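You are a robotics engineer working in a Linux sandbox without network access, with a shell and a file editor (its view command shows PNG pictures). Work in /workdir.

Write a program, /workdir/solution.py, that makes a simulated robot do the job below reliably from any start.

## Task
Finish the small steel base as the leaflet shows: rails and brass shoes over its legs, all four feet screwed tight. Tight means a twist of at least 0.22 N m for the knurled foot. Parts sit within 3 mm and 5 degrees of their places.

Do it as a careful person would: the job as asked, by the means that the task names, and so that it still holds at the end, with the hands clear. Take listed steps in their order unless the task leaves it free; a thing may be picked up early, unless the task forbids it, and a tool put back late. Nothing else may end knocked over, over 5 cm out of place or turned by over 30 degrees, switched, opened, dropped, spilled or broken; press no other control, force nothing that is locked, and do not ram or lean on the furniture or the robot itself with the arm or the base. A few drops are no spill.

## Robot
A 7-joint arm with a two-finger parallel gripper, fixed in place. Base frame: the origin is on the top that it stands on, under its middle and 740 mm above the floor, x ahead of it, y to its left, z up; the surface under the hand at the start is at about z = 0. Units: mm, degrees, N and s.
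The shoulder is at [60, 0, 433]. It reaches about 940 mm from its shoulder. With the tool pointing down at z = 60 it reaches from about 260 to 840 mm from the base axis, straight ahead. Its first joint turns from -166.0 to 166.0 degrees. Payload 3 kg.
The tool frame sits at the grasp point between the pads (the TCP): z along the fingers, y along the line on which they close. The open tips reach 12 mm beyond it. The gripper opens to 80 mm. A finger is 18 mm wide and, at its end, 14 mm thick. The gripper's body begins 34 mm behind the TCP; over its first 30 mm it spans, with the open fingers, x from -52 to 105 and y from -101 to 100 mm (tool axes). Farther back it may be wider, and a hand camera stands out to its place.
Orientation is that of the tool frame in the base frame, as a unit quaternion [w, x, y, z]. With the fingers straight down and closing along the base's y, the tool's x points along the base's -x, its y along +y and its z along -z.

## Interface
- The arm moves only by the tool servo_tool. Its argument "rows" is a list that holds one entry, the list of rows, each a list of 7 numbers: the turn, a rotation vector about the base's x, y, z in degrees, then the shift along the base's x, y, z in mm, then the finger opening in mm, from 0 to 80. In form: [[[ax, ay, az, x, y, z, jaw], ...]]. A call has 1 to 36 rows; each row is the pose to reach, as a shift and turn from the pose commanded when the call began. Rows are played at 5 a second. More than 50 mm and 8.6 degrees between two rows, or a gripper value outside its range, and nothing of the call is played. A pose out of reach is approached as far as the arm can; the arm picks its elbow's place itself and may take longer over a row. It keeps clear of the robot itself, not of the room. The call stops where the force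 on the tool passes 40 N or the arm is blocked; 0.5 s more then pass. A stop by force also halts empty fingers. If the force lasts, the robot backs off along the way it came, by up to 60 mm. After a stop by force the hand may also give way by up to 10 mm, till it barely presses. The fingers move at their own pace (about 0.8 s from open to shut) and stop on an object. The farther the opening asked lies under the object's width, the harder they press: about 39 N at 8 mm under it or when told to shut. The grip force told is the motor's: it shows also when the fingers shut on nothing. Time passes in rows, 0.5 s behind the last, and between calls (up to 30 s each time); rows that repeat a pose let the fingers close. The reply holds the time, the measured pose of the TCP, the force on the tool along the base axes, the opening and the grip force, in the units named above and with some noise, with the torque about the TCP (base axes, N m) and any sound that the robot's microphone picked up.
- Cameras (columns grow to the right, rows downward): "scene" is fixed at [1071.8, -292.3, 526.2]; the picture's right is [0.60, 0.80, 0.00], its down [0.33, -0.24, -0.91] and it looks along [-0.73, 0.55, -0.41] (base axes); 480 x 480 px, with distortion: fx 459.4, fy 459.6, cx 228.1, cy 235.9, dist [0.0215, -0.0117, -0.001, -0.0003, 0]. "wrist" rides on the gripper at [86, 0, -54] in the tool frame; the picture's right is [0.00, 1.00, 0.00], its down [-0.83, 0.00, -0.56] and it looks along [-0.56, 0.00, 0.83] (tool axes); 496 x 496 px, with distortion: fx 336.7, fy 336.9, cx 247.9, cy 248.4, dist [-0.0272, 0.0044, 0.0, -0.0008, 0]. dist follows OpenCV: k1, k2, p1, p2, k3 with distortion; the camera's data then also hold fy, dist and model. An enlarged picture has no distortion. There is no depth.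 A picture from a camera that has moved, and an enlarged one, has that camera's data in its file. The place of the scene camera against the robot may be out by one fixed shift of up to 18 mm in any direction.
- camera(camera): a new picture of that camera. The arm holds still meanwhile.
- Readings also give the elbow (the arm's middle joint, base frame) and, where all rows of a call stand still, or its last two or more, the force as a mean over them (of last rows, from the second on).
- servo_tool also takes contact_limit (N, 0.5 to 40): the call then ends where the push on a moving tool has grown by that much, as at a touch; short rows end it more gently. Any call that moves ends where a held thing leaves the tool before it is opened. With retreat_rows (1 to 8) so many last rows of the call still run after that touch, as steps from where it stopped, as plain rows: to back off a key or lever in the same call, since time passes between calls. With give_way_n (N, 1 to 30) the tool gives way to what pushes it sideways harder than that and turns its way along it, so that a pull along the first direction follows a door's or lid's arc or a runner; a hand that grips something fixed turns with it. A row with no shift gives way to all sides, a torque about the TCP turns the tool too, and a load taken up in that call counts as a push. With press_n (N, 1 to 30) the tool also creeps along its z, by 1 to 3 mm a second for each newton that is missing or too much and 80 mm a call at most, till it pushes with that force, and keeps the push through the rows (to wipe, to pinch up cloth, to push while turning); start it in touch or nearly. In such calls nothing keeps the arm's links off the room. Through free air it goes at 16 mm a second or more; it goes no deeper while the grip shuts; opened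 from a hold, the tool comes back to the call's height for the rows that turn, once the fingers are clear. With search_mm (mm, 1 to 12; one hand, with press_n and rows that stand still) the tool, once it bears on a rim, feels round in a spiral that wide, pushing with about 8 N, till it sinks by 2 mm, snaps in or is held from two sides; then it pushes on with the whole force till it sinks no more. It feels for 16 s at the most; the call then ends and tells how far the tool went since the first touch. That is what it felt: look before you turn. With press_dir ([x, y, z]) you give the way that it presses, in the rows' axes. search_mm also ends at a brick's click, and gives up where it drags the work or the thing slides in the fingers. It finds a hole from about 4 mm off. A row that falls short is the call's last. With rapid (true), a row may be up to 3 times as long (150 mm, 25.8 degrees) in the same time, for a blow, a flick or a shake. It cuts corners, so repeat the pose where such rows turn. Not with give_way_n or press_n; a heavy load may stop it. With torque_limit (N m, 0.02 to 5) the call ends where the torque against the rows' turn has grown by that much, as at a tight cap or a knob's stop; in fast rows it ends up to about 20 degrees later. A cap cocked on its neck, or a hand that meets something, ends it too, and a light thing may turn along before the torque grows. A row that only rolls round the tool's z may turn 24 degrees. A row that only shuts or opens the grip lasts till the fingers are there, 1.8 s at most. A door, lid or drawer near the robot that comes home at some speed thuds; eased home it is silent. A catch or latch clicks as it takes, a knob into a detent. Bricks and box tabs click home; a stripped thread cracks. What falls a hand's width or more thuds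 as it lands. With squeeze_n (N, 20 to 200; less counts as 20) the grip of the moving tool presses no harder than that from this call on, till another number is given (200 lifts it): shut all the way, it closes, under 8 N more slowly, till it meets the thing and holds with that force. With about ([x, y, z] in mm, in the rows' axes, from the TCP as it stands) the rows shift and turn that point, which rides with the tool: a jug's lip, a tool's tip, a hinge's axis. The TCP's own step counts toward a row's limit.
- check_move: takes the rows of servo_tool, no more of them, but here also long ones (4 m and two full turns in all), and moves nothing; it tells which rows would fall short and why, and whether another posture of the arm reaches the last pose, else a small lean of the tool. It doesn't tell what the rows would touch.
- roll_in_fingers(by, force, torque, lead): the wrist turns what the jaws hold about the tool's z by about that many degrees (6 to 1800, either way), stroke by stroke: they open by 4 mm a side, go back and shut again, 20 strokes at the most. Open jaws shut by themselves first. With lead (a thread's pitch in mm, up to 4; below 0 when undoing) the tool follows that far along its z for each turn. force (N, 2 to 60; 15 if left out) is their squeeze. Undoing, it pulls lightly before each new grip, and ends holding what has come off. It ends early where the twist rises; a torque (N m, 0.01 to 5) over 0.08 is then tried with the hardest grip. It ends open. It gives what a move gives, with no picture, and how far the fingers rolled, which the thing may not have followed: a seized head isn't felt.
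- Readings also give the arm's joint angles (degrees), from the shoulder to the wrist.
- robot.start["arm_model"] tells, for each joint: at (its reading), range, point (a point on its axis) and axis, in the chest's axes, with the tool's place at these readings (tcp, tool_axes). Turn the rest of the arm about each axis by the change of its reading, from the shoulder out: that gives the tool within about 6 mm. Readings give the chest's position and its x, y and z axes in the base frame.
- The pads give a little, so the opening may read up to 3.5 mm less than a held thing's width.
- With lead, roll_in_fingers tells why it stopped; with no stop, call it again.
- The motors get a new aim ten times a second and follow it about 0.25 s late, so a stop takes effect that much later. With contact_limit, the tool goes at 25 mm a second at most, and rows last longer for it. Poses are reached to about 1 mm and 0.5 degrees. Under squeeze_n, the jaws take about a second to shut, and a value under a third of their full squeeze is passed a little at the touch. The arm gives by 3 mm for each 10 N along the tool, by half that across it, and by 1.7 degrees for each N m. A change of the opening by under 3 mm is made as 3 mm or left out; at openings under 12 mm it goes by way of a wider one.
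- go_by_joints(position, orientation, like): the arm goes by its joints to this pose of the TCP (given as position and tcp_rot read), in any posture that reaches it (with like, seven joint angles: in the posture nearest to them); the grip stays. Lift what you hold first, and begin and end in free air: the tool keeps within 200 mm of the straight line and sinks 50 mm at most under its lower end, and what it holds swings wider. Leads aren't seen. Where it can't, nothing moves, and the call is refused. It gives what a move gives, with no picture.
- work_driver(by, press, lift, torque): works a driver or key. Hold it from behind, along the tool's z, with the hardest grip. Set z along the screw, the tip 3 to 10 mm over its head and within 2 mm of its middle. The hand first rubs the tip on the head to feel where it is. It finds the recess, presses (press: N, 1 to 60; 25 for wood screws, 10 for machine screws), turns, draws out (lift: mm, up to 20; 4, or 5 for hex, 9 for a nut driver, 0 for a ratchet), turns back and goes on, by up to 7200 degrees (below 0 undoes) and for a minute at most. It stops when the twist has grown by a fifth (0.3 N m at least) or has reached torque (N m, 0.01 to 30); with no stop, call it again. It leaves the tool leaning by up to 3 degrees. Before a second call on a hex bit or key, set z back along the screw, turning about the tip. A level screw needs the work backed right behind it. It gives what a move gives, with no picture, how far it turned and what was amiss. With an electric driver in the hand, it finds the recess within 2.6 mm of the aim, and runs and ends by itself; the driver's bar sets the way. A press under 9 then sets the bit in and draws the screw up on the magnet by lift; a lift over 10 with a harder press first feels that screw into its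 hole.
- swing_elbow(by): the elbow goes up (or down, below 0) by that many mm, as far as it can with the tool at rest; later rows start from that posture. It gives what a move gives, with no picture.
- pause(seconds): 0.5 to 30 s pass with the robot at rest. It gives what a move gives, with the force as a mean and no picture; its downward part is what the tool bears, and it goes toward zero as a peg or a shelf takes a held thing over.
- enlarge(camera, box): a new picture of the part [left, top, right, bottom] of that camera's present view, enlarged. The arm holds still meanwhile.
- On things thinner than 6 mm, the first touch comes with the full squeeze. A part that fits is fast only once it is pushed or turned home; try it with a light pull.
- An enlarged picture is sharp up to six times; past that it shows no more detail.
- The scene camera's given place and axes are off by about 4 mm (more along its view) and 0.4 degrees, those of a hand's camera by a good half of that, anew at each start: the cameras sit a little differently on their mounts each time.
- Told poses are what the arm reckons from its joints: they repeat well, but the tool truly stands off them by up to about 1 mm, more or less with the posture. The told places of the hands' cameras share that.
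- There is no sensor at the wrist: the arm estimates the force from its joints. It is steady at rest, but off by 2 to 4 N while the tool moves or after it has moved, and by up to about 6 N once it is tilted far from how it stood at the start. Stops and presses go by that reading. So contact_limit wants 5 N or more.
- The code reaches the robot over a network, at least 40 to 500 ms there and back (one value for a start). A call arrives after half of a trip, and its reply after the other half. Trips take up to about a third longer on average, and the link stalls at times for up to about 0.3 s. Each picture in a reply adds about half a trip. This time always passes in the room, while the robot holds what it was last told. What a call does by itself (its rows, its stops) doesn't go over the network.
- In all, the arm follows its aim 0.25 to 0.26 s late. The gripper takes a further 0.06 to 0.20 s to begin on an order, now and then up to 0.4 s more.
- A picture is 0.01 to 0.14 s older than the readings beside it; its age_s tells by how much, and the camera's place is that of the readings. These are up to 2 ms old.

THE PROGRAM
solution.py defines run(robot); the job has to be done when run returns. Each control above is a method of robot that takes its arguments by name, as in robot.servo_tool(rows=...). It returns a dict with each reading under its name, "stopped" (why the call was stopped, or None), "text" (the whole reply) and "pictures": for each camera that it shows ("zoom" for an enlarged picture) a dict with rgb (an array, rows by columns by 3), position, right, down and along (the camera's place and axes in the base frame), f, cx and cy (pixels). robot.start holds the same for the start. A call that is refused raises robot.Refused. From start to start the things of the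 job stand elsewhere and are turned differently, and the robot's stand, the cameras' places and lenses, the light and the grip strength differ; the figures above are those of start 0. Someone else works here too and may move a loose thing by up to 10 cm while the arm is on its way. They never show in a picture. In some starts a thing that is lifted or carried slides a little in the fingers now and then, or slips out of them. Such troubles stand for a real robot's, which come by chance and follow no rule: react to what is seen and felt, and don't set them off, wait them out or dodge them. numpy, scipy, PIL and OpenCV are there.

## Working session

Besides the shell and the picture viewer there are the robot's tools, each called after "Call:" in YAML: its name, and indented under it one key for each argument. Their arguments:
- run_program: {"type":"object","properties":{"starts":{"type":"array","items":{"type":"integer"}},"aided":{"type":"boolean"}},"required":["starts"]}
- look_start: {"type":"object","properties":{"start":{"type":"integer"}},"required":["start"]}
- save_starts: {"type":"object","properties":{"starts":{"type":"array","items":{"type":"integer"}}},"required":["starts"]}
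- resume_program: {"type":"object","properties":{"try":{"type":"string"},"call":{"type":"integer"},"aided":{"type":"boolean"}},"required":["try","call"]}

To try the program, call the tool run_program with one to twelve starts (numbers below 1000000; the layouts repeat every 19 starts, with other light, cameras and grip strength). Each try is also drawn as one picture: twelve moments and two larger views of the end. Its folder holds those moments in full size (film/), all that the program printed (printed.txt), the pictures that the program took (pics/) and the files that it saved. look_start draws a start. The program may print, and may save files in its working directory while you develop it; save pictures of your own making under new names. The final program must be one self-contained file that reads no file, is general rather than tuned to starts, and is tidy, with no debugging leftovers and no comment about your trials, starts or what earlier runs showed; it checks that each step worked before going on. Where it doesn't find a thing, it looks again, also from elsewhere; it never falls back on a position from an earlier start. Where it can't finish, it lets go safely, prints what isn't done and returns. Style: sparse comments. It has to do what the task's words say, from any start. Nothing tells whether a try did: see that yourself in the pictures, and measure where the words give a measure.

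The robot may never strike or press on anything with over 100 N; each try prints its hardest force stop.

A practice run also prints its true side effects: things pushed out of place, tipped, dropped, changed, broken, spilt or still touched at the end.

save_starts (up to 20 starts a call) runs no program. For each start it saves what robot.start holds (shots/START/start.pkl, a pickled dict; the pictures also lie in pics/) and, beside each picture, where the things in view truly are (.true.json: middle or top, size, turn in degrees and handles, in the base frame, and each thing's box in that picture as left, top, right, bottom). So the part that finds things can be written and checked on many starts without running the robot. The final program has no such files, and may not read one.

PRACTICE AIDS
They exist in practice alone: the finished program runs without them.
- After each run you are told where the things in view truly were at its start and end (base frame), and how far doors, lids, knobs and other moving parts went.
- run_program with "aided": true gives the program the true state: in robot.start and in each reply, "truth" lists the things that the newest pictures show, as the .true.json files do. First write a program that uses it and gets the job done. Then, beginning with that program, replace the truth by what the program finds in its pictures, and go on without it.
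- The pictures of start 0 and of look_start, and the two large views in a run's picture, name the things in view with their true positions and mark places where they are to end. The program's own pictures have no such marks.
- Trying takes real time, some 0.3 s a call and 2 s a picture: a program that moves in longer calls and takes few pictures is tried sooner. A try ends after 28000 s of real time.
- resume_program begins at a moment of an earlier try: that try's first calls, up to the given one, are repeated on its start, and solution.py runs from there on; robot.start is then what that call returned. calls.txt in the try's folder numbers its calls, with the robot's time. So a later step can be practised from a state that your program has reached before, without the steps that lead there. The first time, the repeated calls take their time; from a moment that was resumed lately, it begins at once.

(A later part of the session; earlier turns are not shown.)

```bash
cd /workdir; cat dev/p0_head.py dev/p2_arm.py
```

```text
"""Finishes the steel base: long rails, short rails, brass shoes, then the four feet."""
import contextlib
import copy
import functools
import itertools

import cv2
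import numpy as np
from scipy.optimize import least_squares
from scipy.spatial.transform import Rotation as Rot

LEG_TOP, SPAN_X, SPAN_Y = 140.0, 250.0, 160.0
LEGS = np.array([[x * SPAN_X / 2, y * SPAN_Y / 2, 0] for x, y in ((1, 1), (-1, 1), (-1, -1), (1, -1))])
UP = np.array([0.0, 0.0, 1.0])


def rz(deg):
    return Rot.from_euler("z", deg, degrees=True)


def ry(deg):
    return Rot.from_euler("y", deg, degrees=True)


def wrap(deg, period=360.0):
    return (deg + period / 2) % period - period / 2


def bearing(v):
    return float(np.degrees(np.arctan2(v[1], v[0])))


def norm(v):
    return float(np.linalg.norm(v))


def angle(a, b):
    return float(np.degrees((a * b.inv()).magnitude()))


def slant(v):
    """How far a direction is off straight up."""
    return float(np.degrees(np.arctan2(norm(v[:2]), v[2])))


class Pose:
    def __init__(self, p, R=None):
        self.p = np.array(p, float)
        self.R = Rot.identity() if R is None else R

    def __call__(self, points):
        return self.R.apply(points) + self.p

    def __mul__(self, other):
        return Pose(self(other.p), self.R * other.R)

    def __add__(self, shift):
        return Pose(self.p + shift, self.R)

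    def inv(self):
        return Pose(-self.R.inv().apply(self.p), self.R.inv())

    def axis(self, i):
        return self.R.as_matrix()[:, i]

    @property
    def yaw(self):
        return bearing(self.axis(0))


def spin(R):
    return Pose([0, 0, 0], R)


class Solid:
    """A box, or a cylinder along z, given by its ranges in the pose's axes."""

    def __init__(self, x, y, z, pose=Pose([0, 0, 0]), is_round=False):
        ranges = np.array([r if np.ndim(r) else (-r, r) for r in (x, y, z)], float)
        self.half, self.is_round = np.ptp(ranges, axis=1) / 2, is_round
        self.middle, self.axes = pose(ranges.mean(1)), pose.R.as_matrix()
        self.extent = np.abs(self.axes) @ self.half

    def local(self, points):
        return (points - self.middle) @ self.axes

    def distance(self, points):
        q = np.abs(self.local(points))
        if self.is_round:
            q = np.stack([np.hypot(q[..., 0], q[..., 1]), 0 * q[..., 1], q[..., 2]], -1)
        q = q - self.half
        return np.linalg.norm(np.maximum(q, 0), axis=-1) + np.minimum(q.max(-1), 0)

    def hides(self, eye, points, spare=0.0):
        a, ray = self.local(eye), self.local(points) - self.local(eye) + 1e-9
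        near, far = (-self.half - spare - a) / ray, (self.half + spare - a) / ray
        return np.maximum(np.minimum(near, far).max(-1), 0) < np.minimum(np.maximum(near, far).min(-1), 1)

    def skin(self, step):
        ticks = (np.linspace(-1, 1, int(2 * h / step) + 2) for h in self.half)
        grid = np.stack(np.meshgrid(*ticks), -1).reshape(-1, 3)
        grid = grid[np.abs(grid).max(1) == 1]
        if self.is_round:
            grid[:, :2] /= np.maximum(np.linalg.norm(grid[:, :2], axis=1, keepdims=True), 1)
        return (grid * self.half) @ self.axes.T + self.middle


def gap(points, solids, far=40.0):
    """The least distance between the points and the solids, up to far."""
    low, high = points.min(0), points.max(0)
    for s in solids:
        if (s.middle + s.extent + max(far, 0) > low).all() and (s.middle - s.extent - max(far, 0) < high).all():
            far = min(far, s.distance(points).min())
    return far


def hidden(eye, points, solids, spare=1.0):
    return functools.reduce(np.logical_or, (s.hides(eye, points, spare) for s in solids), np.zeros(len(points), bool))


# ---------------------------------------------------------------- moving

class Trouble(Exception):
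    """A step didn't work."""


class Missing(Trouble):
    """A thing isn't where it was looked for."""


class Blocked(Trouble):
    """There is no free way for the hand."""


def tool(yaw, tilt=0.0):
    """Fingers down with the camera looking towards yaw; tilt swings the fingers away from there, the camera up."""
    return rz(yaw) * ry(180 + tilt)


def fingers(jaw, pose=Pose([0, 0, 0])):
    return [Solid(x, (s * jaw / 2, s * (jaw / 2 + thick)), z, pose)
            for s in (-1, 1) for x, thick, z in ((9.5, 14, (-6, 12)), (10.5, 19, (-20, -6)), (11, 26, (-37, -20)))]


@functools.lru_cache
def finger_skin(jaw):
    return np.vstack([s.skin(6) for s in fingers(jaw)])


PALM = np.vstack([s.skin(14) for s in (
    Solid(23, 102, (-60, -34)), Solid(30, 101, (-103, -60)), Solid((-52, -30), 17, (-98, -56)),
    Solid((30, 75), 22, (-90, -56)), Solid((75, 108), 22, (-90, -46)), Solid(25, 90, (-160, -103)),
    Solid(47, 47, (-260, -103), is_round=True))])
WRIST = np.vstack([s.skin(18) for s in (  # x along the forearm, z along the sixth joint
    Solid(53, 53, (-50, 132), is_round=True), Solid((-200, 0), 36, (55, 122)), Solid((-330, -170), 52, 55))])
ELBOW = Solid(68, 68, (-100, 100), is_round=True).skin(25)
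UPPER_ARM, FOREARM, FOLDED, CRUISE = 326.6, 392.8, 216.0, 305.0


def told_pose(reply):
    return Pose(reply["position"], Rot.from_quat(np.roll(reply["tcp_rot"], -1)))


def blend(a, b, t):
    return Pose(a.p + t * (b.p - a.p), Rot.from_rotvec(t * (b.R * a.R.inv()).as_rotvec()) * a.R)


def steps(path, mm, deg):
    """Poses along path(0..1), easing in and out, no farther apart than given."""
    n = 1
    while True:
        t = np.linspace(0, 1, n + 1)
        poses = [path(s) for s in t - 0.6 * np.sin(2 * np.pi * t) / (2 * np.pi)]
        worst = max(max(norm(a.p - b.p) / mm, angle(a.R, b.R) / deg) for a, b in zip(poses, poses[1:]))
        if worst <= 1:
            return poses[1:]
        n = max(n + 1, int(n * worst))


def straight(*poses, mm=40.0, deg=8.0):
    return [p for a, b in zip(poses, poses[1:]) for p in steps(functools.partial(blend, a, b), mm, deg)]


class Reach:
    """The arm's geometry."""

    def __init__(self, start):
        model, chest = start["arm_model"], np.array(start["chest axes"])
        self.pivots, self.hinges = model["point"] @ chest + start["chest position"], model["axis"] @ chest
        self.hinges /= np.linalg.norm(self.hinges, axis=1, keepdims=True)
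        self.home, self.limits, self.shoulder = np.array(model["at"]), np.array(model["range"]).T, self.pivots[1]
        self.tcp = told_pose(start).p, told_pose(start).R.as_matrix()

    def forward(self, joints):
        """The tool's place and axes, then a point on each joint's axis, and that axis."""
        R, p, pivots, hinges = np.eye(3), np.zeros(3), [], []
        for pivot, hinge, turn in zip(self.pivots, self.hinges, np.radians(joints - self.home)):
            pivots.append(R @ pivot + p)
            hinges.append(R @ hinge)
            R = R @ cv2.Rodrigues(hinge * turn)[0]
            p = pivots[-1] - R @ pivot
        return R @ self.tcp[0] + p, R @ self.tcp[1], np.array(pivots), np.array(hinges)

    def place(self, joints):
        p, R, _, _ = self.forward(joints)
        return Pose(p, Rot.from_matrix(R))

    def links(self, joints):
        """Points all over the wrist, the forearm and the elbow."""
        _, _, pivots, hinges = self.forward(joints)
        return np.vstack([pivots[i] + points @ [hinges[i - 1], np.cross(hinges[i], hinges[i - 1]), hinges[i]]
                          for i, points in ((5, WRIST), (3, ELBOW))])

    def trace(self, joints, poses):
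        """The joint angles with which the servo follows the poses. None where it can't."""
        low, high, found = np.minimum(self.limits[0] + 1, joints - 0.5), np.maximum(self.limits[1] - 1, joints + 0.5), []
        for pose in poses:
            axes = pose.R.as_matrix()
            for _ in range(30):
                p, R, pivots, hinges = self.forward(joints)
                error = np.r_[(pose.p - p) / 1000, cv2.Rodrigues(axes @ R.T)[0].ravel()]
                if norm(error[:3]) < 0.001 and norm(error[3:]) < 0.01:
                    break
                jac = np.vstack([np.cross(hinges, p - pivots).T / 1000, hinges.T])
                step = np.degrees(jac.T @ np.linalg.solve(jac @ jac.T + 1e-5 * np.eye(6), error))
                joints = joints + step / max(np.abs(step).max() / 6, 1)
            else:
                return None
            if (joints < low).any() or (joints > high).any():
                return None
            found.append(joints)
        return found

    def posture(self, pose):
        """The joint angles for a pose high up, with the elbow up. None where there are none."""
        w, a, b = self.wrist(pose) - self.shoulder, UPPER_ARM, FOREARM
        d, z = norm(w), rz(-bearing(w)).apply(pose.axis(2))
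        lift, fold = np.degrees(np.arccos(np.clip([(a * a + d * d - b * b) / (2 * a * d),
                                                   (a * a + b * b - d * d) / (2 * a * b)], -1, 1)))
        shoulder, elbow = slant(w) - lift - 14.6, 206.7 - fold
        wrist = 180 - shoulder - elbow - np.degrees(np.arctan2(z[0], -z[2]))
        joints = np.clip([bearing(w), shoulder, 0, elbow, 0, wrist, -self.polar(pose)[3]], *self.limits)
        found = self.trace(joints, [pose])
        return None if found is None else found[0]

    def polar(self, pose):
        """Radius, bearing and height about the shoulder, then the hand's roll and lean against that bearing."""
        d = pose.p - self.shoulder
        local = rz(-bearing(d)) * pose.R * ry(180)
        q = local.as_quat()
        roll = wrap(np.degrees(2 * np.arctan2(q[2], q[3])) - 45) + 45
        return np.r_[norm(d[:2]), bearing(d), pose.p[2], roll, (local * rz(-roll)).as_rotvec()]

    def unpolar(self, v):
        return Pose(self.shoulder * [1, 1, 0] + rz(v[1]).apply([v[0], 0, v[2]]),
                    rz(v[1]) * Rot.from_rotvec(v[4:]) * rz(v[3]) * ry(180))

    def arc(self, *poses, mm=45.0):
        """Round the robot rather than through it, and the way round that the wrist can roll."""
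        marks = [self.polar(p) for p in poses]
        return [self.unfold(p, FOLDED) for a, b in zip(marks, marks[1:])
                for p in steps(lambda t: self.unpolar(a + t * (b - a)), mm, 8.0)]

    def unfold(self, pose, distance=FOLDED + 12):
        """The pose, moved outward where the arm can't fold that far."""
        while norm(self.wrist(pose) - self.shoulder) < distance:
            pose = pose + rz(bearing(pose.p - self.shoulder)).apply([3.0, 0, 0])
        return pose

    def above(self, pose, radius=330.0, height=CRUISE):
        """The place at cruising height from which the hand comes down to this pose."""
        v = self.polar(pose)
        v[0], v[2], v[3] = np.clip(v[0], radius, 750), max(v[2], height), np.clip(v[3], -103, 193)
        return self.unfold(self.unpolar(v))

    def wrist(self, pose):
        back = pose.p - 207 * pose.axis(2)
        inward = np.cross(pose.axis(2), np.cross(back - self.shoulder, UP))
        return back + 88 * inward / norm(inward)

    def spare(self, pose):
        """About how many mm the pose lies inside the arm's reach."""
        distance = norm(self.wrist(pose) - self.shoulder)
        return min(1.5 * (distance - FOLDED), UPPER_ARM + FOREARM - 2 - distance, 3 * (158 - abs(self.polar(pose)[3] - 45)))


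class Arm(Reach):
    """goal is the pose last commanded, at the one last measured."""

    def __init__(self, robot):
        super().__init__(robot.start)
        self.robot = robot
        self.read(robot.start)
        self.goal, self.jaw = self.at, 80.0
        self.camera = self.at.inv() * View(robot.start["pictures"]["wrist"]).pose

    def read(self, reply):
        self.at, self.opening, self.twist = told_pose(reply), reply["opening"], reply["moment"][2]
        self.joints = np.array(reply["joint angles"])
        return reply.get("stopped")

    def rows(self, poses):
        return [[[*map(float, (p.R * self.goal.R.inv()).as_rotvec(degrees=True)), *map(float, p.p - self.goal.p),
                  float(self.jaw)] for p in poses]]

    def play(self, poses, jaw=None, may_stop=False, **options):
        """Runs the poses. Gives why they were stopped, or None."""
        self.jaw = self.jaw if jaw is None else jaw
        for i in range(0, len(poses), 36):
            path = [self.goal, *poses[i:i + 36]]
            stopped = self.read(self.robot.servo_tool(rows=self.rows(path[1:]), **options))
            self.goal = path[-1]
            if stopped and "row's line" in stopped:
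                passed = (blend(a, b, t) for a, b in zip(path, path[1:]) for t in np.linspace(0, 1, 9))
                self.goal = min(passed, key=lambda p: norm(p.p - self.at.p) + angle(p.R, self.at.R))
            if (stopped and "row's line" not in stopped) or norm(self.at.p - self.goal.p) > 7:
                self.goal, stopped = self.at, stopped or "it fell short"
            if stopped and not may_stop:
                raise Trouble("the arm was stopped: " + stopped.split(";")[0])
            if stopped:
                return stopped
        return None

    def move(self, *poses, mm=40.0, deg=8.0, rest=0, **options):
        return self.play(straight(self.goal, *poses, mm=mm, deg=deg) + [poses[-1]] * rest, **options)

    def feel(self, *poses, limit=6.0, mm=4.0):
        """Goes slowly till something is touched. Tells whether it was."""
        stopped = self.move(*poses, mm=mm, deg=2.0, rest=1, may_stop=True, contact_limit=limit)
        if stopped and "the force on the tool" not in stopped:
            raise Trouble("the arm was stopped: " + stopped.split(";")[0])
        return bool(stopped)

    def grip(self, jaw, **options):
        self.play([self.goal] * 4, jaw=jaw, **options)

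    def trim(self):
        """At rest in free air: takes in part of what lies between the commanded and the measured pose."""
        self.goal = Pose(blend(self.goal, self.at, 0.45).p, blend(self.goal, self.at, 0.3).R)

    def swing(self, pose, joints, splits=3):
        """Goes by the joints, in shorter stages where the robot refuses a long one."""
        try:
            stopped = self.read(self.robot.go_by_joints(position=pose.p.tolist(), like=joints.tolist(),
                                                        orientation=np.roll(pose.R.as_quat(), 1).tolist()))
        except self.robot.Refused as refusal:
            note('swing refused', self.joints.round(), joints.round(), str(refusal)[:150])  # DBG
            if not splits:
                raise Trouble(f"the arm didn't go by its joints: {refusal}") from None
            halfway = (self.joints + joints) / 2
            self.swing(self.place(halfway), halfway, splits - 1)
            return self.swing(pose, joints, splits - 1)
        if np.abs(self.joints - joints).max() > 15: note('swing off', self.joints.round(), joints.round())  # DBG
        self.goal = self.at if stopped else pose
        if stopped:
            raise Trouble("the arm was stopped: " + stopped.split(";")[0])

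    def can_follow(self, poses):
        poses = [poses[i] for i in sorted(set(np.linspace(0, len(poses) - 1, 36).astype(int)))]
        try:
            text = self.robot.check_move(rows=self.rows(poses))["text"]
            if "would fall short" in text: note('check', text[text.find('('):][:110])  # DBG
            return "would fall short" not in text
        except self.robot.Refused:
            return False


class Eyes:
    def __init__(self, arm):
        self.arm, self.robot, self.mount = arm, arm.robot, np.zeros(6)
        self.lens, self.wood = self.robot.start["pictures"]["wrist"], None

    def expected(self, pose):
        """The view that the hand's camera has from this pose of the tool."""
        camera = pose * self.arm.camera
        right, down, along = camera.R.as_matrix().T
        picture = dict(self.lens, position=camera.p, right=right, down=down, along=along)
        return View(picture, self.mount, fingers(self.arm.opening, pose))

    def taken(self, picture):
        self.arm.at = View(picture).pose * self.arm.camera.inv()
        return View(picture, self.mount, fingers(self.arm.opening, self.arm.at))

    def wide(self):
        return self.taken(self.robot.camera(camera="wrist")["pictures"]["wrist"])

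    def zoom(self, points, margin):
        """An enlarged view of these points and that many mm about them."""
        view, points = self.expected(self.arm.at), np.atleast_2d(points)
        uv = np.clip(view.project(points), 0, view.size)
        half = np.ptp(uv, axis=0).max() / 2 + margin * view.scale(points.mean(0))
        if half > 0.4 * view.size:
            return self.wide()
        half = int(max(half, view.size / 12 + 1))
        u, v = np.clip((uv.min(0) + uv.max(0)) / 2, half, view.size - half).astype(int).tolist()
        reply = self.robot.enlarge(camera="wrist", box=[u - half, v - half, u + half, v + half])
        return self.taken(reply["pictures"]["zoom"])

    def post(self, point, yaw, tilt, distance, slope, side=0.0):
        """The tool's pose with the camera that far from the point, looking at it slope degrees off the vertical."""
        eye = point + (rz(yaw) * ry(-slope)).apply([0, side, distance])
        return Pose(eye - tool(yaw, tilt).apply(self.arm.camera.p), tool(yaw, tilt))

    def tint(self, kind, view, points):
        """How much these points look like the kind, against the table's wood and in whatever light."""
        light, red, blue = (tones(sample(view.rgb, view.project(points)[None])[0]) - self.wood).T
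        return np.maximum(kind.tint(light, red, blue), kind.tint(0, red, blue)).mean()

    def spot(self, kind, point, doubt):
        """Finds a round thing near the point. Gives its place and the view, or None."""
        reach = doubt + kind.size[0] / 2 + 2
        view = self.zoom(point, reach + 2)
        slack = (4, 4, 5, 0, 0, 0) if kind is HEAD else (2, 2, 0, 0, 0, 0)
        for pose in Plan(view, point, reach, kind.step).peaks(kind)[:3]:
            share, pose = fit(view, kind.outline, pose, slack, (2.5, 1.5) * (kind is HEAD) + (1.0, 0.6, 0.4))
            note('spot', kind.name, round(share, 2), (pose.p - point).round(1), kind.tint and round(self.tint(kind, view, pose(kind.face)), 2))  # DBG
            if share > 0.5 and (not kind.tint or self.tint(kind, view, pose(kind.face)) > 0.42):
                return pose.p, view
        return None

    def calibrate(self, ring, go):
        """Looks at one leg's ring from all round to learn how the camera truly sits on the hand."""
        ahead, sights = bearing(ring - self.arm.shoulder), []
        for yaw, *rest in ((180, 34, 330, 0, 0), (180, 0, 130, 15, 0), (90, 0, 130, 45, 0), (90, 0, 230, 12, 80),
                           (0, 0, 130, 15, -45), (0, -15, 150, 50, 0), (0, 25, 130, 0, 0), (-85, 0, 130, 15, 0),
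                           (-85, 0, 130, 50, 40)):
            pose = self.post(ring, ahead + yaw, *rest)
            with contextlib.suppress(Blocked):
                go(pose)
                found = self.spot(RING, ring, 10)
                if found:
                    sights.append((found[1].picture, found[1].project(found[0])))
        if len(sights) < 6:
            raise Trouble("the leg's ring wasn't seen often enough to check the camera")

        def misses(x):
            views = [View(picture, x[:6]) for picture, _ in sights]
            off = [(v.project(x[6:]) - uv) / v.scale(x[6:]) for v, (_, uv) in zip(views, sights)]
            return np.r_[np.ravel(off) / 0.12, x[:3] / 0.4, x[3:6] / 2.5, (x[8] - LEG_TOP) / 1.0]

        self.mount = least_squares(misses, np.r_[np.zeros(6), ring], loss="soft_l1").x[:6]
        note('calib', len(sights), self.mount)  # DBG
```

```bash
cd /workdir; cat dev/p4_plan.py
```

```text
# ---------------------------------------------------------------- planning

TIPPING, PINCH = 108, 15  # a lean at which a part on its head falls over; the wall at a rail's end
CARRY = 215.0


def cheapest(options, judge, enough=12):
    """options are (cost, ...); judge refuses one, or gives a further cost and its result. Gives both for the best."""
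    best = None
    for cost, *option in sorted(options, key=lambda o: o[0]):
        if best and (cost >= best[0] - 1 or not enough):
            break
        verdict = judge(*option)
        enough -= bool(verdict)
        if verdict and (not best or cost + verdict[0] < best[0]):
            best = cost + verdict[0], verdict[1]
    return best


def depth(tilt):
    """How far the fingertips reach below the grasp point."""
    return 12 * np.cos(np.radians(tilt)) + 9.5 * abs(np.sin(np.radians(tilt)))


def askance(kind, grip):
    """How far the fingers close off square to the part's sides; a part taken askance turns between them."""
    y = grip.axis(1)
    return max(np.degrees(np.arcsin(min(abs(y[2]), 1))), 0 if kind is FOOT else abs(wrap(bearing(y), 90)))


class Grasp:
    """grip is the tool's pose in the part's frame; lifts are the moves, in the room's frame, that free the part."""

    def __init__(self, part, grip, width, jaw, lifts):
        self.part, self.grip, self.width, self.jaw, self.lifts = part, grip, width, jaw, lifts
        self.square = askance(part.kind, grip) < 8


class Planner:
    def __init__(self, arm, room):
        self.arm, self.room, self.refused = arm, room, []

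    def approach(self, pose):
        """The way in to a grasp: from where it is last looked at, down, and then along the fingers."""
        far, near = (pose + pose.axis(2) * -back for back in (38, 23))
        look = Pose([*far.p[:2], pose.p[2] + 62], pose.R)
        return [self.arm.unfold(look), self.arm.unfold(far, FOLDED + 3), self.arm.unfold(near, FOLDED + 1), pose]

    def clearance(self, poses, jaw, solids, held=None, own=()):
        """The least room that the hand, and the points held in it, have along the poses."""
        least = 30.0
        for pose in poses:
            palm = pose(PALM)
            least = min(least, palm[:, 2].min(), gap(palm, [*solids, *own], least),
                        gap(pose(finger_skin(round(jaw))), solids, least) + 3.5)
            if held is not None:
                least = min(least, gap(pose(held), solids, least) + 3.5)
            if least < 0:
                break
        return least

    def arm_room(self, postures, solids):
        """The least room that the arm's links have in these postures."""
        return min(min(gap(points, solids, 30), points[:, 2].min()) for points in map(self.arm.links, postures))

    def rehearse(self, joints, poses, solids):
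        """The least room that the arm's links have along the poses, and the joint angles at their end."""
        postures = None if joints is None else self.arm.trace(joints, poses)
        return (-99, None) if postures is None else (self.arm_room(postures, solids), postures[-1])

    def descend(self, poses, jaw, solids, own=()):
        """A cost for coming down along these poses, and the joint angles there. None where it can't be done."""
        arm, spare = self.arm, min(map(self.arm.spare, poses))
        room = self.clearance(poses[::-1], jaw, solids, own=own) if spare > 0 else 0
        if room < 4.5:
            return None
        top = arm.above(poses[0])
        down = arm.arc(top, poses[0])
        if self.clearance(down, jaw, solids) < 4.5:
            return None
        links, joints = self.rehearse(arm.posture(top), down + straight(*poses), solids)
        if links < 4.5:
            return None
        return max(25 - spare, 0) / 2 + 2 * max(11 - min(room, links), 0) + max(abs(joints[4]) - 45, 0) / 8, joints

    def carries(self, pose, near, small):
        """Ways to carry a part to the pose, the best first: a small one round the frame, where the hand can't reach."""
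        arm, base = self.arm, self.room.base
        corners = [arm.unfold(arm.unpolar(np.r_[arm.polar(Pose(p))[:3], arm.polar(pose)[3:]]))
                   for p in base(np.sign(LEGS) * [180, 135, 0] + UP * (CARRY - LEG_TOP))]
        detours = [()] + small * [*((c,) for c in corners), *((corners[i], corners[i - k]) for i in range(4) for k in (1, 3))]
        ways = [()] * near + [(arm.above(arm.goal, radius, CARRY), *detour, arm.above(pose, radius, CARRY))
                              for detour in detours for radius in (330, 430) if all(arm.spare(c) > 0 for c in detour)]

        def cost(path):
            points = base.inv()([p.p for p in [arm.goal, *path]])
            over = (np.abs(points[1:] + points[:-1])[:, :2] / 2 < (150, 105)).all(1)
            return np.linalg.norm(np.diff(points, axis=0), axis=1) @ (1 + 7 * over)

        return sorted((arm.arc(arm.goal, *marks, pose, mm=35) for marks in ways), key=cost)[:8]

    def route(self, pose, then, jaw, solids, held):
        """A free way to the pose, from which the arm can go on along then.

        Gives the poses to play first, the pose and posture to swing to (or None), and the poses to play last.
        """
        arm, pace = self.arm, 45.0 if held is None else 35.0
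        need = min(self.clearance([arm.goal, pose], jaw, solids, held) - 1.5, 14)

        def room(joints, path, then=()):
            links, joints = self.rehearse(joints, path, solids)
            if links > -99 and then and arm.trace(joints, then) is None:
                return -99, None
            return min(links, self.clearance(path, jaw, solids, held)), joints

        def options():
            tidy = arm.posture(arm.above(arm.goal))
            if tidy is not None and abs(wrap(arm.joints[0] - tidy[0])) < 50:
                near = norm((pose.p - arm.goal.p)[:2]) < 280 and angle(pose.R, arm.goal.R) < (60 if held is None else 15)
                direct = [arm.arc(arm.goal, pose, mm=pace)] * near
                for path in direct if held is None else self.carries(pose, near, bool(np.abs(held).max() < 70)):
                    free, joints = room(arm.joints, path, then)
                    if free > -99 and abs(joints[2]) < 60 and abs(joints[4]) < 100:
                        yield free, (path, None, [])
            for z, (first, last) in itertools.product((CRUISE, CRUISE + 70), ((330, 330), (430, 330), (430, 430), (520, 520))):
                start, end = arm.above(arm.goal, first, z), arm.above(pose, last, z)
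                up, down, there = arm.arc(arm.goal, start, mm=pace), arm.arc(end, pose, mm=pace), arm.posture(end)
                for path in [up + arm.arc(start, end, mm=pace)] * (held is not None) + [up]:
                    free, joints = room(arm.joints, path)
                    if joints is not None and there is not None:
                        swing = np.linspace(joints, there, 3 + int(np.abs(there - joints).max() / 9))
                        free = min(free, self.arm_room(swing, solids), room(there, down, then)[0],
                                   self.clearance(list(map(arm.place, swing)), jaw, solids, held))
                        yield free, (path, (end, there), down)

        best = -99, None
        for option in options():
            best = max(best, option, key=lambda o: o[0])
            if best[0] >= need:
                break
        note('route', round(best[0]), round(need), best[1] and (len(best[1][0]), best[1][1] is not None, len(best[1][2]))) if best[0] < need else 0  # DBG
        return best[1] if best[0] >= min(need, 3) else None

    def holds(self, part):
        """Ways to take the part: cost, tool pose, width between the pads, and whether it can be fitted so."""
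        kind, pose = part.kind, part.pose
        if kind in RAILS:
            end = kind.size[0] / 2 - 28
            for turn, hole, tilt in itertools.product((0, 180), range(32, int(2 * end - 25), 6), (10, 0, 20, -10, 30, 40)):
                grasp = pose * spin(rz(turn)) * Pose([end - hole, 0, depth(tilt) - 12.2], tool(180, tilt))
                cost = abs(tilt - 10) / 3 + abs(hole - 68) / 8 + max(abs(end - hole) - 60, 0) / 4
                yield cost, grasp, 44, 44 <= hole <= 80 and tilt >= 0
            return
        standing, skin = abs(part.lean - 90) > 55, part.skin(4)
        first = pose.yaw if standing else bearing(pose.axis(2))
        floor = RACK.size[2] * self.room.racked(kind, part.middle)
        height = part.middle[2] + standing * (9.3 if kind is SHOE else 3 * (part.lean < 45))
        for yaw, tilt in itertools.product(range(0, 360, 15), (0, 7, -7, 15, -15, 24, -24, 33, 42, 49, 56)):
            R = tool(first + yaw, tilt)
            span = (skin - part.middle) @ R.apply([0, 1, 0])
            point = part.middle + R.apply([0, (span.max() + span.min()) / 2, 0])
            point[2] = max(height, floor + depth(tilt) + 2.2)
            grip = pose.inv() * Pose(point, R)
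            axis, off = grip.R.inv().apply(UP), askance(kind, grip)
            askew, limit = slant(-axis), 58 if axis[0] < 0 else 44 if kind is FOOT else 35
            cost = abs(tilt) / 6 + min(askew, 180 - askew) / 4 + min(off / 4, 11) * (off > 8) + 6 * (off > 8 and not standing)
            for back in (0, 6)[:1 + (not floor and (tilt > 30 or part.lean < 15))]:
                width = np.ptp(span) if off > 8 else kind.size[1]
                yield cost + back, Pose(point, R) * Pose([0, 0, -back]), round(width), askew < limit and off < 8

    def seat(self, kind, grip, jaw, chosen=None):
        """The best open slot for a part held so. Gives the cost, and the slot's number and the part's turn in it."""
        solids = self.room.solids(*self.room.loose)
        turns = range(0, 360, 180 if kind in RAILS else 90 if kind is SHOE else 30)

        def judge(i, turn):
            pose = self.room.slot(kind, i) * spin(rz(turn)) * grip
            found = self.descend([pose + UP * 100, pose + UP * 45, pose], jaw, solids)
            return found and (found[0], (i, turn))

        def roll(i, turn):
            return abs(self.arm.polar(self.room.slot(kind, i) * spin(rz(turn)) * grip)[3] - 20)

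        return cheapest([(roll(i, turn) / 50 - 8 * ((i, turn) == chosen), i, turn)
                         for i in self.room.open_slots(kind) for turn in turns], judge)

    def lifts(self, part, pose, joints, width, solids):
        """How to get the part up and away; from under the robot's plate it has to go sideways first."""
        arm, skin, racked = self.arm, part.skin(), self.room.racked(part.kind, part.middle)
        skin = skin[(np.min([s.distance(skin) for s in solids], axis=0) > -1) & (skin[:, 2] > (22 if racked else -9))]
        held, need = pose.inv()(skin), min(gap(skin, solids) + 2.5, 9)
        free = 20 if racked else 6
        options = [(abs(rise - 90) / 100, [Pose(arm.unfold(pose + UP * z).p - pose.p) for z in (25, rise)])
                   for rise in (90, 160, 40)]
        options += [(2 + back / 40, [Pose(UP * free), *(Pose(p.p - pose.p) for p in (aside, arm.unfold(aside + UP * 70)))])
                    for back in (25, 50) for aside in [pose + UP * free + pose.axis(2) * -back] if slant(-pose.axis(2)) > 20]
        if gap(skin, STAND, 70) < 70:
            pitches = (0, 15, 25, 35) if part.kind in RAILS else (0,)
            for pitch, yaw, shift, up in itertools.product(pitches, range(0, 360, 45), (20, 35, 50, 70, 90, 115), (10, 26)):
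                out = rz(part.pose.yaw + yaw).apply([1, 0, 0])
                if (not pitch or yaw % 180 == 0) and out @ (part.middle - arm.shoulder) > 0:
                    heel = Pose(part.middle - out * part.kind.size[0] / 2)
                    clear = heel * Pose(out * shift + UP * up, Rot.from_rotvec(np.cross(out, UP) * pitch, degrees=True)) * heel.inv()
                    options += [(3 + shift / 15 + pitch / 12 + (rise + up) / 200, [Pose(UP * (up - 2)), clear, clear + UP * rise + out * on])
                                for rise, on in ((70, 0), (70, 20), (140, 20))]

        def judge(moves):
            marks = [pose] + [m * pose for m in moves]
            if min(map(arm.spare, marks)) < 0 or self.clearance(marks[::-1], width, solids, held) < min(need, 4.5):
                return None
            path = straight(*marks, mm=22)
            if self.clearance(path, width, solids, held) < min(need, 4.5):
                return None
            path += arm.arc(marks[-1], arm.above(marks[-1], 430 if part.kind is LONG else 330))
            room = self.clearance(path[3:], width, solids, held)
            links, after = self.rehearse(joints, path, solids) if room > min(need, 4.5) else (0, None)
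            return links > 4.5 and abs(after[4]) < 90 and (max(min(need + 4, 13) - room, 0) / 2, moves)

        return cheapest(options, judge, 4)

    def grasp(self, part, to_fit=True, without=(), suits=None):
        """The best grasp of a part, one that it can be fitted with if so asked. Gives the cost and the grasp."""
        solids, own = self.room.solids(part, *without), part.solids()

        def judge(pose, width, play):
            if any(norm(pose.p - p.p) < 12 and angle(pose.R, p.R) < 8 for p in self.refused):
                return None
            if self.clearance([pose], part.kind.size[1], solids) < 4:
                return None
            way, grip = self.approach(pose), part.pose.inv() * pose
            if min(gap(p(finger_skin(width + play)), own) for p in straight(*way[1:], mm=12)) < 1.5:
                return None
            found = self.descend(way, width + play, solids, own)
            seat = found and (self.seat(part.kind, grip, width + 10) if to_fit else (0,))
            lifts = seat and self.lifts(part, pose, found[1], width, solids)
            if lifts and (suits is None or suits(grip)):
                return found[0] + seat[0] + lifts[0], Grasp(part, grip, width, width + play, lifts[1])
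            return None

        options = [(cost + abs(self.arm.polar(pose)[3] - 20) / 50 + extra, pose, width, play)
                   for cost, pose, width, fits in self.holds(part) if fits or not to_fit
                   for extra, play in ((0, 14), (2, 9), (6, 5))]
        return cheapest(options, judge, 6)

    def berth(self, part, grip, lean, away_from=None, handy=True):
        """A tool pose that sets the held part down on bare table at that lean (None: any); if handy, ready to be fitted."""
        held, solids = grip.inv(), self.room.solids(part)
        misfits = {t: 0 if lean is None else abs(slant(tool(0, t).apply(held.axis(2))) - lean) for t in range(-58, 59)}
        tilt = min(misfits, key=lambda t: misfits[t] + abs(t) / 500)
        if misfits[tilt] > 5:
            return None
        room, need = self.room.elbow_room(solids), 14 if part.kind in RAILS else 42
        ticks = np.arange(-400, 401, 25)
        spots = part.middle * [1, 1, 0] + np.array([[x, y, 0] for x in ticks for y in ticks])
        spots = spots[np.abs(np.linalg.norm((spots - self.arm.shoulder)[:, :2], axis=1) - 530) < 200]
        if away_from:
            spots = spots[np.min([s.distance(spots) for s in away_from.solids()], axis=0) > 130]
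        options, now = [], (part.pose * grip).R
        for yaw in range(0, 360, 15 if part.kind in RAILS else 45):
            there = Part(part.kind, spin(tool(yaw, tilt)) * held)
            skin = there.skin(20)
            origin = -np.r_[there.middle[:2], skin[:, 2].min()]
            least = room(spots[:, None] + skin + origin).min(1)
            options += [(norm(spot - part.middle) + angle(tool(yaw, tilt), now) / 2 + 2 * max(need + 30 - free, 0),
                         Pose(spot + origin, tool(yaw, tilt))) for spot, free in zip(spots, least) if free > need]
        checks = 25
        for _, pose in sorted(options, key=lambda o: o[0])[:1500]:
            found = self.descend([pose + UP * 130, pose + UP * 60, pose], 62, solids)
            if found and found[0] < (1 if abs(tilt) < 20 else 9):
                there = Part(part.kind, pose * held)
                if lean == TIPPING:
                    there.pose = part.kind.lying(there.middle, bearing(there.pose.axis(2)), *part.kind.rests[1])
                if not handy or self.grasp(there, without=[part]):
                    return pose
                checks -= 1
                if not checks:
                    break
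        return None

    def pinches(self, part):
        """Ways to pinch a rail's end, with one finger in its hole: cost and tool pose."""
        for turn, yaw, tilt in itertools.product((0, 180), (90, -90), (0, 10, -10, 18, -18, 24, -24, 30, 36)):
            end = part.pose * spin(rz(turn)) * Pose([part.kind.size[0] / 2 - 7.5, 0, 0], rz(yaw))
            yield abs(tilt) / 4, end * Pose([7 * np.sin(np.radians(tilt)), 0, depth(tilt) - 9.5], tool(0, tilt))

    def tow(self, part, without=()):
        """For a rail that can't be gripped across: a pinch whose lifts slide it over the table to a better place."""
        arm, solids, skin = self.arm, self.room.solids(part, *without), part.skin(15)
        bare, need = self.room.elbow_room(), min(gap(skin, solids) - 1, 8)
        pinches = [(cost + found[0], pose, found[1]) for cost, pose in self.pinches(part)
                   if not any(norm(pose.p - p.p) < 12 and angle(pose.R, p.R) < 4 for p in self.refused)
                   for found in [self.descend(self.approach(pose), PINCH + 12, solids)] if found]
        pinches.sort(key=lambda p: p[0])

        def worth(there):
            radius = norm((there.middle - arm.shoulder)[:2])
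            return max(radius - 700, 420 - radius, 0) / 4 + max(110 - gap(there.skin(30), solids, 110), 0) / 8

        options = []
        for length, way, turn in itertools.product((30, 55, 80, 110, 150), range(0, 360, 30), (0, 12, -12, 25, -25, 45, -45)):
            move = Pose(part.middle + rz(part.pose.yaw + way).apply([length, 0, 0]), rz(turn)) * Pose(-part.middle)
            there = Part(part.kind, move * part.pose)
            if worth(there) < worth(part) + 3 and bare(move(skin)).min() >= min(bare(skin).min(), 15):
                options.append((worth(there) + length / 40 + abs(turn) / 12, move, there))
        fallback, checks = None, 8
        for _, move, there in sorted(options, key=lambda o: o[0]):
            for _, pose, joints in pinches[:6]:
                path = straight(pose, move * pose, mm=20, deg=4)
                if (min(gap((p * pose.inv())(skin), solids) for p in path) < need
                        or self.clearance(path + self.approach(path[-1]), PINCH + 12, solids) < 6
                        or self.rehearse(joints, path + self.approach(path[-1])[::-1], solids)[0] < 6):
                    continue
                found = Grasp(part, part.pose.inv() * pose, PINCH, PINCH + 12, [Pose(UP * 2.5), move + UP * 2.5])
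                after, checks = self.grasp(there, without=[part, *without]), checks - 1
                if after and after[0] < 14:
                    return found
                fallback = max(fallback or (-999,), (-after[0] if after else -worth(there) - 100, found), key=lambda f: f[0])
                break
            if not checks:
                break
        return fallback and fallback[1]

    def shut_in(self, part):
        """Whether a shoe or foot will be much harder to take once the rails are on."""
        if part.kind in RAILS or gap(part.skin(), Part(BASE, self.room.base).solids(), 100) >= 100:
            return False
        later = copy.copy(self.room)
        later.filled = {(kind, i) for kind in SLOTS for i in range(len(SLOTS[kind]))}
        now = self.grasp(part, False, self.room.loose)
        then = now and Planner(self.arm, later).grasp(part, False, self.room.loose, lambda grip: slant(-grip.axis(2)) < 35)
        return bool(now) and (not then or then[0] > now[0] + 12)

    def blockers(self, part):
        """The loose parts that have to go before this one can be got at."""
        def free(without):
            return self.grasp(part, False, without) or (part.kind in RAILS and self.tow(part, without))

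        gaps = {p: gap(part.skin(), p.solids(), 160) for p in self.room.loose if p is not part}
        near = sorted((p for p in gaps if gaps[p] < 160), key=lambda p: -gaps[p])
        if not free(near):
            return []
        for other in list(near):
            if free([p for p in near if p is not other]):
                near.remove(other)
        return near[::-1]
```

```bash
cd /workdir; cat dev/p3_room.py; cat dev/mcw.py; cat dev/off.py
```

```text
# ---------------------------------------------------------------- what is where

STAND = [Solid((-190, 150), (-125, 217), (60, 100)), Solid(125, 125, (0, 60), is_round=True),
         Solid((-187, -133), (143, 197), (100, 1200), is_round=True), Solid((-100, 60), 85, (100, 520)),
         Solid((-20, 140), 80, (100, 520), is_round=True)]
BEHIND = [((-540, -55), (0, 200), (0, 320), Pose([0, 148, -LEG_TOP], Rot.from_euler("x", -31, degrees=True))),  # the leaflet
          (1500, (0, 130), (0, 1200), Pose([0, 370, -LEG_TOP]))]  # the wall
SLOTS = {LONG: [Pose([0, s * SPAN_Y / 2, -46]) for s in (-1, 1)],
         SHORT: [Pose([s * SPAN_X / 2, 0, -32], rz(90)) for s in (-1, 1)],
         SHOE: [Pose(leg + 2.6 * UP) for leg in LEGS],
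         FOOT: [Pose(leg + 22.6 * UP) for leg in LEGS]}
LEDGES = (25.0, 94.0, LEG_TOP)  # where a rail may come to lie on the base: its frame, the long rails, the legs


class Part:
    def __init__(self, kind, pose):
        self.kind, self.pose, self.examined = kind, pose, False

    @property
    def middle(self):
        return self.pose(self.kind.middle)

    @property
    def lean(self):
        return slant(self.pose.axis(2))

    @property
    def rest(self):
        return min((tilt for tilt, _ in self.kind.rests), key=lambda tilt: abs(tilt - self.lean))

    def solids(self):
        length, width, height = self.kind.size
        if self.kind is FOOT:
            return [Solid(r, r, z, self.pose, True) for r, z in ((18, (-14, 0)), (8.5, (-20, -14)), (4, (-35, -20)))]
        if self.kind is BASE:
            return [Solid(length / 2, width / 2, (-height, 23 - height), self.pose)] + [
                Solid(r, r, z, self.pose * Pose(leg)) for leg in LEGS for r, z in ((19, (-68, -60)), (12, (-height, 0)))]
        return [Solid(length / 2, width / 2, (-height, 0), self.pose)]

    def skin(self, step=9.0):
        return np.vstack([s.skin(step) for s in self.solids()])

    def overlaps(self, solids):
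        return gap(np.vstack([self.skin(), self.middle]), solids) < -4


class Room:
    """The base (its pose lies amid the tops of its legs), the filled slots, the loose parts and the bare table."""
    CELL, CORNER = 5.0, np.array([-550.0, -900.0])

    def __init__(self, eyes):
        self.eyes, self.base, self.rack, self.fixed = eyes, None, None, list(STAND)
        self.filled, self.loose, self.table, self.dropped = set(), [], np.zeros((361, 361), bool), False

    def open_slots(self, kind):
        return [i for i in range(len(SLOTS[kind])) if (kind, i) not in self.filled]

    def slot(self, kind, i):
        return self.base * SLOTS[kind][i]

    def parts(self, kind):
        return [p for p in self.loose if p.kind is kind]

    def missing(self, kind):
        return len(self.open_slots(kind)) - len(self.parts(kind))

    def solids(self, *without):
        parts = [Part(kind, pose) for kind, pose in ((BASE, self.base), (RACK, self.rack)) if pose]
        parts += [Part(kind, self.slot(kind, i)) for kind, i in self.filled]
        return self.fixed + [s for p in parts + self.loose if p not in without for s in p.solids()]

    def racked(self, kind, point):
        """Whether this is a foot in or on the rack, against which its outline is faint."""
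        return bool(kind is FOOT and self.rack and (np.abs(self.rack.inv()(point))[:2] < (130, 31)).all())

    def cells(self, points):
        return np.clip(np.rint((points[..., :2] - self.CORNER) / self.CELL), 0, len(self.table) - 1).astype(np.int32)

    def elbow_room(self, solids=()):
        """A function that tells how far points lie from anything but bare table."""
        bare = cv2.morphologyEx(self.table.astype(np.uint8), cv2.MORPH_CLOSE, np.ones((5, 5), np.uint8))
        for solid in solids:
            cv2.fillConvexPoly(bare, cv2.convexHull(self.cells(solid.skin(1e4 if not solid.is_round else 8))), 0)
        distance = cv2.distanceTransform(bare, cv2.DIST_L2, 5) * self.CELL
        return lambda points: distance.T[tuple(np.moveaxis(self.cells(points), -1, 0))]

    def fit_rails(self, view):
        """Refits the base by the rails that are on it. Tells whether they were seen."""
        def outline(eye):
            edges = []
            for kind, slot in ((kind, SLOTS[kind][i]) for kind, i in self.filled if kind in RAILS):
                points, tangents = kind.outline(slot.inv()(eye))
                keep = ~hidden(eye, slot(points), [s for s in solids if s.middle[2] + s.extent[2] > slot.p[2] + 1])
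                edges.append((slot(points[keep]), slot.R.apply(tangents[keep])))
            return join(*edges)

        solids = [s for kind, i in self.filled for s in Part(kind, SLOTS[kind][i]).solids()]
        solids += [Solid(14, 14, (-60, 0), Pose(leg)) for leg in LEGS]
        share, pose = fit(view, outline, self.base, (4, 4, 0, 0, 0, 2), (6, 3, 1.5), give=1.0)
        note('fit_rails', round(share, 2), pose.p, round(pose.yaw, 1))  # DBG
        if share > 0.5:
            self.base = pose
        return share > 0.5

    def holds(self, kind, i):
        """Whether the outline and the tint of a rail or shoe are seen in this slot."""
        slot = self.slot(kind, i)
        view = self.eyes.zoom(Part(kind, slot).skin(30), 18)
        solids = [s for s in self.solids() if s.middle[2] + s.extent[2] > slot.p[2] + 1] + view.fingers
        solids += [Solid(15, 15, (-60, 0), self.base * Pose(leg)) for leg in LEGS if kind in RAILS]
        plan = Plan(view, slot(kind.middle), kind.size[0] / 2 + 45, 0.8, solids)
        poses = [fit(view, kind.outline, start, (2, 2, 3, 0.3, 0.3, 1.5), (2.5, 1.2, 0.6), solids)[1]
                 for start in (slot, plan.align(kind, slot, 8)[1])]
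        share, pose = best_of((support(view, kind.outline, pose, solids, 0.6).mean(), pose) for pose in poses)
        face = pose(kind.face)
        face = face[view.shows(face) & ~hidden(view.eye, face, solids)]
        if share < 0.55 or not len(face):
            note('height', kind.name, i, round(share, 2))  # DBG
            return False
        tint = self.eyes.tint(kind, view, face)
        note('height', kind.name, i, round(share, 2), round(tint, 2), pose.p - slot.p)  # DBG
        return tint > 0.42 and pose.p[2] - slot.p[2] < 3.5

    def locate(self, part, view):
        """Refits a part that lies about where it was. Tells whether it is there."""
        kind, solids, upward = part.kind, self.solids(part), np.abs(part.pose.R.inv().apply(UP))
        plan = Plan(view, part.middle, kind.size[0] / 2 + 45, 0.8, solids + view.fingers)
        flat = kind is not FOOT and upward.max() > 0.9999
        slack = (*(3 - 2.2 * upward), *(3 * upward if flat else (3, 3, 3 * (kind is not FOOT))))
        share, pose = best_of(fit(view, kind.outline, start, slack, (2.5, 1.2, 0.6), solids, 0.6 + kind.rough)
                              for start in (part.pose, plan.align(kind, part.pose, 9)[1]))
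        note('locate', part.kind.name, round(share, 2), (pose.p - part.pose.p).round(1))  # DBG
        there = share > kind.sure - 0.1 * self.racked(kind, part.middle)
        if there:
            part.pose = pose
        return there

    def identify(self, kind, pose, *without):
        """Takes a closer look at what may be a part, and finds how it lies. Gives the part or None."""
        solids, middle, fits = self.solids(*without), pose(kind.middle), []
        view = self.eyes.zoom(Part(kind, pose).skin(1e4), 30)
        plan, ray = Plan(view, middle, kind.size[0] / 2 + 40, 1.0, solids + view.fingers), middle - view.eye
        racked = self.racked(kind, middle)
        floor = min((0, *LEDGES), key=lambda z: abs(z + 7 - middle[2])) * (kind in RAILS)
        for tilt, height in kind.rests:
            height += floor + racked * (RACK.size[2] if tilt else 4.3)
            at = view.eye + ray * (height - view.eye[2]) / ray[2]
            yaws = (pose.yaw + np.arange(-3, 4) if kind in RAILS else range(0, 360, 15) if 0 < tilt < 180 else
                    range(0, 90, 10) if kind is SHOE else [0])
            aligned = sorted((plan.align(kind, kind.lying(at, yaw, tilt, height), 16) for yaw in yaws), key=lambda a: -a[0])
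            starts = [start for _, start in aligned[:3 if 0 < tilt < 180 else 1]]
            for start in starts + [kind.lying(at, pose.yaw, 0, height)] * (kind is FOOT and not tilt):
                upward = np.abs(start.R.inv().apply(UP))
                slack = (*(3 - 2.2 * upward), *((4, 4, 0) if kind is FOOT else 4 * upward))
                share, found = fit(view, kind.outline, start, slack, (2.5, 1.2, 0.7), solids, 0.7 + kind.rough / 2)
                if kind in RAILS and share < 0.65:
                    loosely = fit(view, kind.outline, start, (10, 8, 15, 6, 8, 3), (8, 4, 2, 1.2), solids, 0.7)
                    share, found = best_of([(share, found), (loosely[0] - 0.12, loosely[1])])
                seen = len(visible(view, kind.outline, found, solids)[0]) / len(kind.outline(found.inv()(view.eye))[0])
                share -= max(0.6 - seen, 0) + (0.08 if tilt else -0.15 * racked)
                if kind is FOOT:
                    share -= 0.2 * foot_doubt(view, found) + max(abs(slant(found.axis(2)) - tilt) - 4, 0) / 100
                fits.append((share, Part(kind, found)))
        share, part = best_of(fits)
        note('identify', kind.name, np.round([f[0] for f in fits], 2), part.middle.round(0), round(part.lean))  # DBG
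        return part if share > max(kind.sure, 0.52) else None

    def review(self, part):
        """Finds anew how a part lies, or drops it where it isn't seen. Gives it as it is now, or None."""
        again = self.identify(part.kind, part.pose, part)
        self.loose.remove(part)
        self.loose += [again] if again else []
        return again

    def scan(self, ease=1.0):
        """From high up: drops the parts that are gone and adds those that are new."""
        view = self.eyes.wide()
        centre = view.ground(0)
        near = Plan(view, centre, 330, 3, self.solids() + view.fingers)
        table = self.eyes.wood = np.median(tones(near.rgb)[near.seen], axis=0)

        def peaks(kind, ease=1.0, middle=centre, half=520):
            plan = Plan(view, middle + UP * kind.size[2], half, kind.step, self.solids(*self.loose) + view.fingers)
            return plan.peaks(kind, table, ease)

        def add(kind, found, tries):
            for guess in (Part(kind, pose) for pose in found):
                known = [s for p in self.loose if p.kind is kind or p.kind not in RAILS for s in p.solids()]
                known += [s for k, i in self.filled for s in Part(k, self.slot(k, i)).solids()]
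                if tries and self.missing(kind) > 0 and not guess.overlaps(known + STAND):
                    tries -= 1
                    part = self.identify(kind, guess.pose)
                    if part and not part.overlaps(known):
                        self.loose.append(part)

        if self.rack is None:
            self.rack = next(iter(peaks(RACK)), None)
        for kind in filter(self.open_slots, SLOTS):
            found = peaks(kind, ease)
            for part in self.parts(kind):
                skin = part.skin(30)
                in_sight = view.shows(skin, 10) & ~hidden(view.eye, skin, self.solids(*self.loose) + view.fingers)
                stays = part.lean < 15 and any(
                    norm((p.p - part.pose.p)[:2]) < 4 and (kind is FOOT or abs(wrap(p.yaw - part.pose.yaw, 90)) < 8)
                    for p in found)
                if not stays and in_sight.mean() > 0.6 and not (part.examined and self.locate(part, self.eyes.zoom(skin, 30))):
                    self.review(part)
            add(kind, found, 2 + 2 * self.missing(kind))
            for z in LEDGES * (kind in RAILS and self.dropped):
                if self.missing(kind) > 0:
                    add(kind, peaks(kind, 0.6, np.r_[self.base.p[:2], z], 340), 1)
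        whole = Plan(view, [*(self.CORNER + 900), 0], 900, self.CELL, view.fingers)
        light, red, blue = np.moveaxis(tones(whole.rgb) - table, -1, 0)
        wood = (np.abs(red) < 0.07) & (np.abs(blue + 0.03) < 0.1) & (light > -1.1) & (light < 0.4)
        self.table |= whole.seen & (wood | whole.shade(self.solids()))


# why do these cases fail
from off import *
import re,collections
for l in sys.stdin:
    w=l.split(); s=int(w[0]); K=SHOE if w[1]=='shoe' else FOOT; rest=[r for r in K.rests if r[0]==int(w[2])][0]
    xy=[float(x) for x in re.findall(r'-?\d+\.',l.split('xy')[1].split(']')[0])]; yaw=float(l.split('yaw')[1].split()[0])
    job=world(s); room=job.room; pl=job.planner
    room.filled={(k,i) for k in (LONG,SHORT,SHOE)[:2+(K is FOOT)] for i in range(len(SLOTS[k]))}
    p=Part(K,K.lying(xy,yaw,*rest)); room.loose=[p]; solids=room.solids(p); C=collections.Counter(); best=-99
    for cost,pose,width,fits in pl.holds(p):
        c=pl.clearance([pose],K.size[1],solids); best=max(best,c)
        if c<4: C['clear']+=1; continue
        if pl.clearance([pose],width+5,solids,own=p.solids())<4.5: C['jaw']+=1; continue
        if min(map(job.arm.spare,pl.approach(pose)))<=0: C['spare']+=1; continue
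        if pl.clearance(pl.approach(pose),width+5,solids,own=p.solids())<4.5: C['way']+=1; continue
        f=pl.descend(pl.approach(pose),width+5,solids,p.solids())
        if not f: C['descend']+=1; continue
        if not pl.lifts(p,pose,f[1],width,solids): C['lifts']+=1; continue
        C['ok']+=1
        if C['ok']<3: C['berth']+=bool(pl.berth(p,p.pose.inv()*pose,p.rest))
    print(' '.join(w[:3]),l[l.index('q'):l.index('xy')],l[l.index('base'):].split('stand')[0],f'best {best:.0f}',dict(C),flush=True)
# offline planner test on true layouts
from ds import *
import maps,sys,time
g=lib('p0_head.py','p1_vision.py','p2_arm.py','p3_room.py','p4_plan.py','p5_job.py'); g['note']=lambda *a:None; globals().update(g)
np.set_printoptions(suppress=True,linewidth=200,precision=0)
class R:
    def __init__(s,n): s.start=pickle.load(open(f'/workdir/shots/{n}/start.pkl','rb'))
def world(s):
    job=Job(R(s)); room=job.room; b=BASES[s]; room.base=Pose([b[0],b[1],140],rz(b[2])); room.fixed+=[Solid(*r,room.base*p) for *r,p in BEHIND]; room.rack=room.base*Pose([213,-166,-121])
    ij=np.stack(np.meshgrid(np.arange(361),np.arange(361)),-1)*5+room.CORNER; q=room.base.inv()(np.c_[ij.reshape(-1,2),np.zeros(361*361)]).reshape(361,361,3)
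    room.table=(q[...,1]>-420)&(q[...,1]<300)&(np.abs(q[...,0])<650)&~((q[...,1]>153)&(q[...,0]<-90))
    for t in maps.truth(s):
        K={'long':LONG,'shor':SHORT,'bras':SHOE,'knur':FOOT}.get(t['name'][:4])
        if K:
            tilt=t['tilt']; P=Pose(np.array(t['centre'])-UP*.4*(K is FOOT),rz(t['yaw'])*ry(tilt))*Pose([0,0,K.size[2]/2])
            p=Part(K,P)
            if all(norm(p.middle-o.middle)>10 for o in room.loose): room.loose.append(p)
    if s==18: room.loose+=[Part(SHOE,Pose([177,188,34.6],rz(25))),Part(FOOT,Pose([175,90,35]))]
    return job
def dry(job):
    room=job.room; pl=job.planner; out=[]
    def pick(G):
        job.held,job.grip=G.part,G.grip; K=G.part.kind
        out.append(f"{K.name[:2]}/t{slant(-(G.part.pose*G.grip).axis(2)):.0f}{'j%d'%(G.jaw-G.width) if G.jaw-G.width<13 else ''}{'L' if len(G.lifts)>2 else ''}"); return True
    def install():
        K=job.held.kind; c,(i,_)=pl.seat(K,job.grip,K.size[1]+10); room.filled.add((K,i)); room.loose.remove(job.held); job.held=None
        if c>8: out.append(f'seat{c:.0f}')
    def set_down(lean,**w):
        p=job.held; m=p.middle; T=pl.berth(p,job.grip,lean,**w); p.pose=T*job.grip.inv(); job.held=None
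        if lean==TIPPING: p.pose=p.kind.lying(p.middle,bearing(p.pose.axis(2)),*p.kind.rests[1])
        out.append(f"MOVE{lean} {m[:2]}>{p.middle[:2]}")
    def tow(p):
        G=pl.tow(p)
        if G: pose=p.pose*G.grip; m,y=p.middle,p.pose.yaw; p.pose=G.lifts[-1]*p.pose+UP*-2.5; out.append(f"TOW t{slant(-pose.axis(2)):.0f} sp{job.arm.spare(pose):.0f} {(p.middle-m)[:2]} {wrap(p.pose.yaw-y):.0f}")
        return bool(G)
    job.pick,job.set_down,job.tow,job.install,job.survey,job.aim=pick,set_down,tow,install,lambda *k:None,lambda *k:None
    job.examine=lambda p:setattr(p,'examined',True)
    for K in SLOTS:
        for n in range(18):
            if not(room.parts(K) and room.open_slots(K)): break
            t0=time.time()
            try: job.advance(K)
            except Trouble as e: out.append(f"FAIL {e} {[p.middle for p in room.parts(K)]}"); break
            finally:
                if time.time()-t0>15: out.append(f"[{time.time()-t0:.0f}s]")
        else: out.append('LOOP')
    return ' '.join(out).replace('. ',' ').replace('.]',']')
if __name__=='__main__':
    for s in map(int,sys.argv[1:]): print(s,dry(world(s)),flush=True)
```

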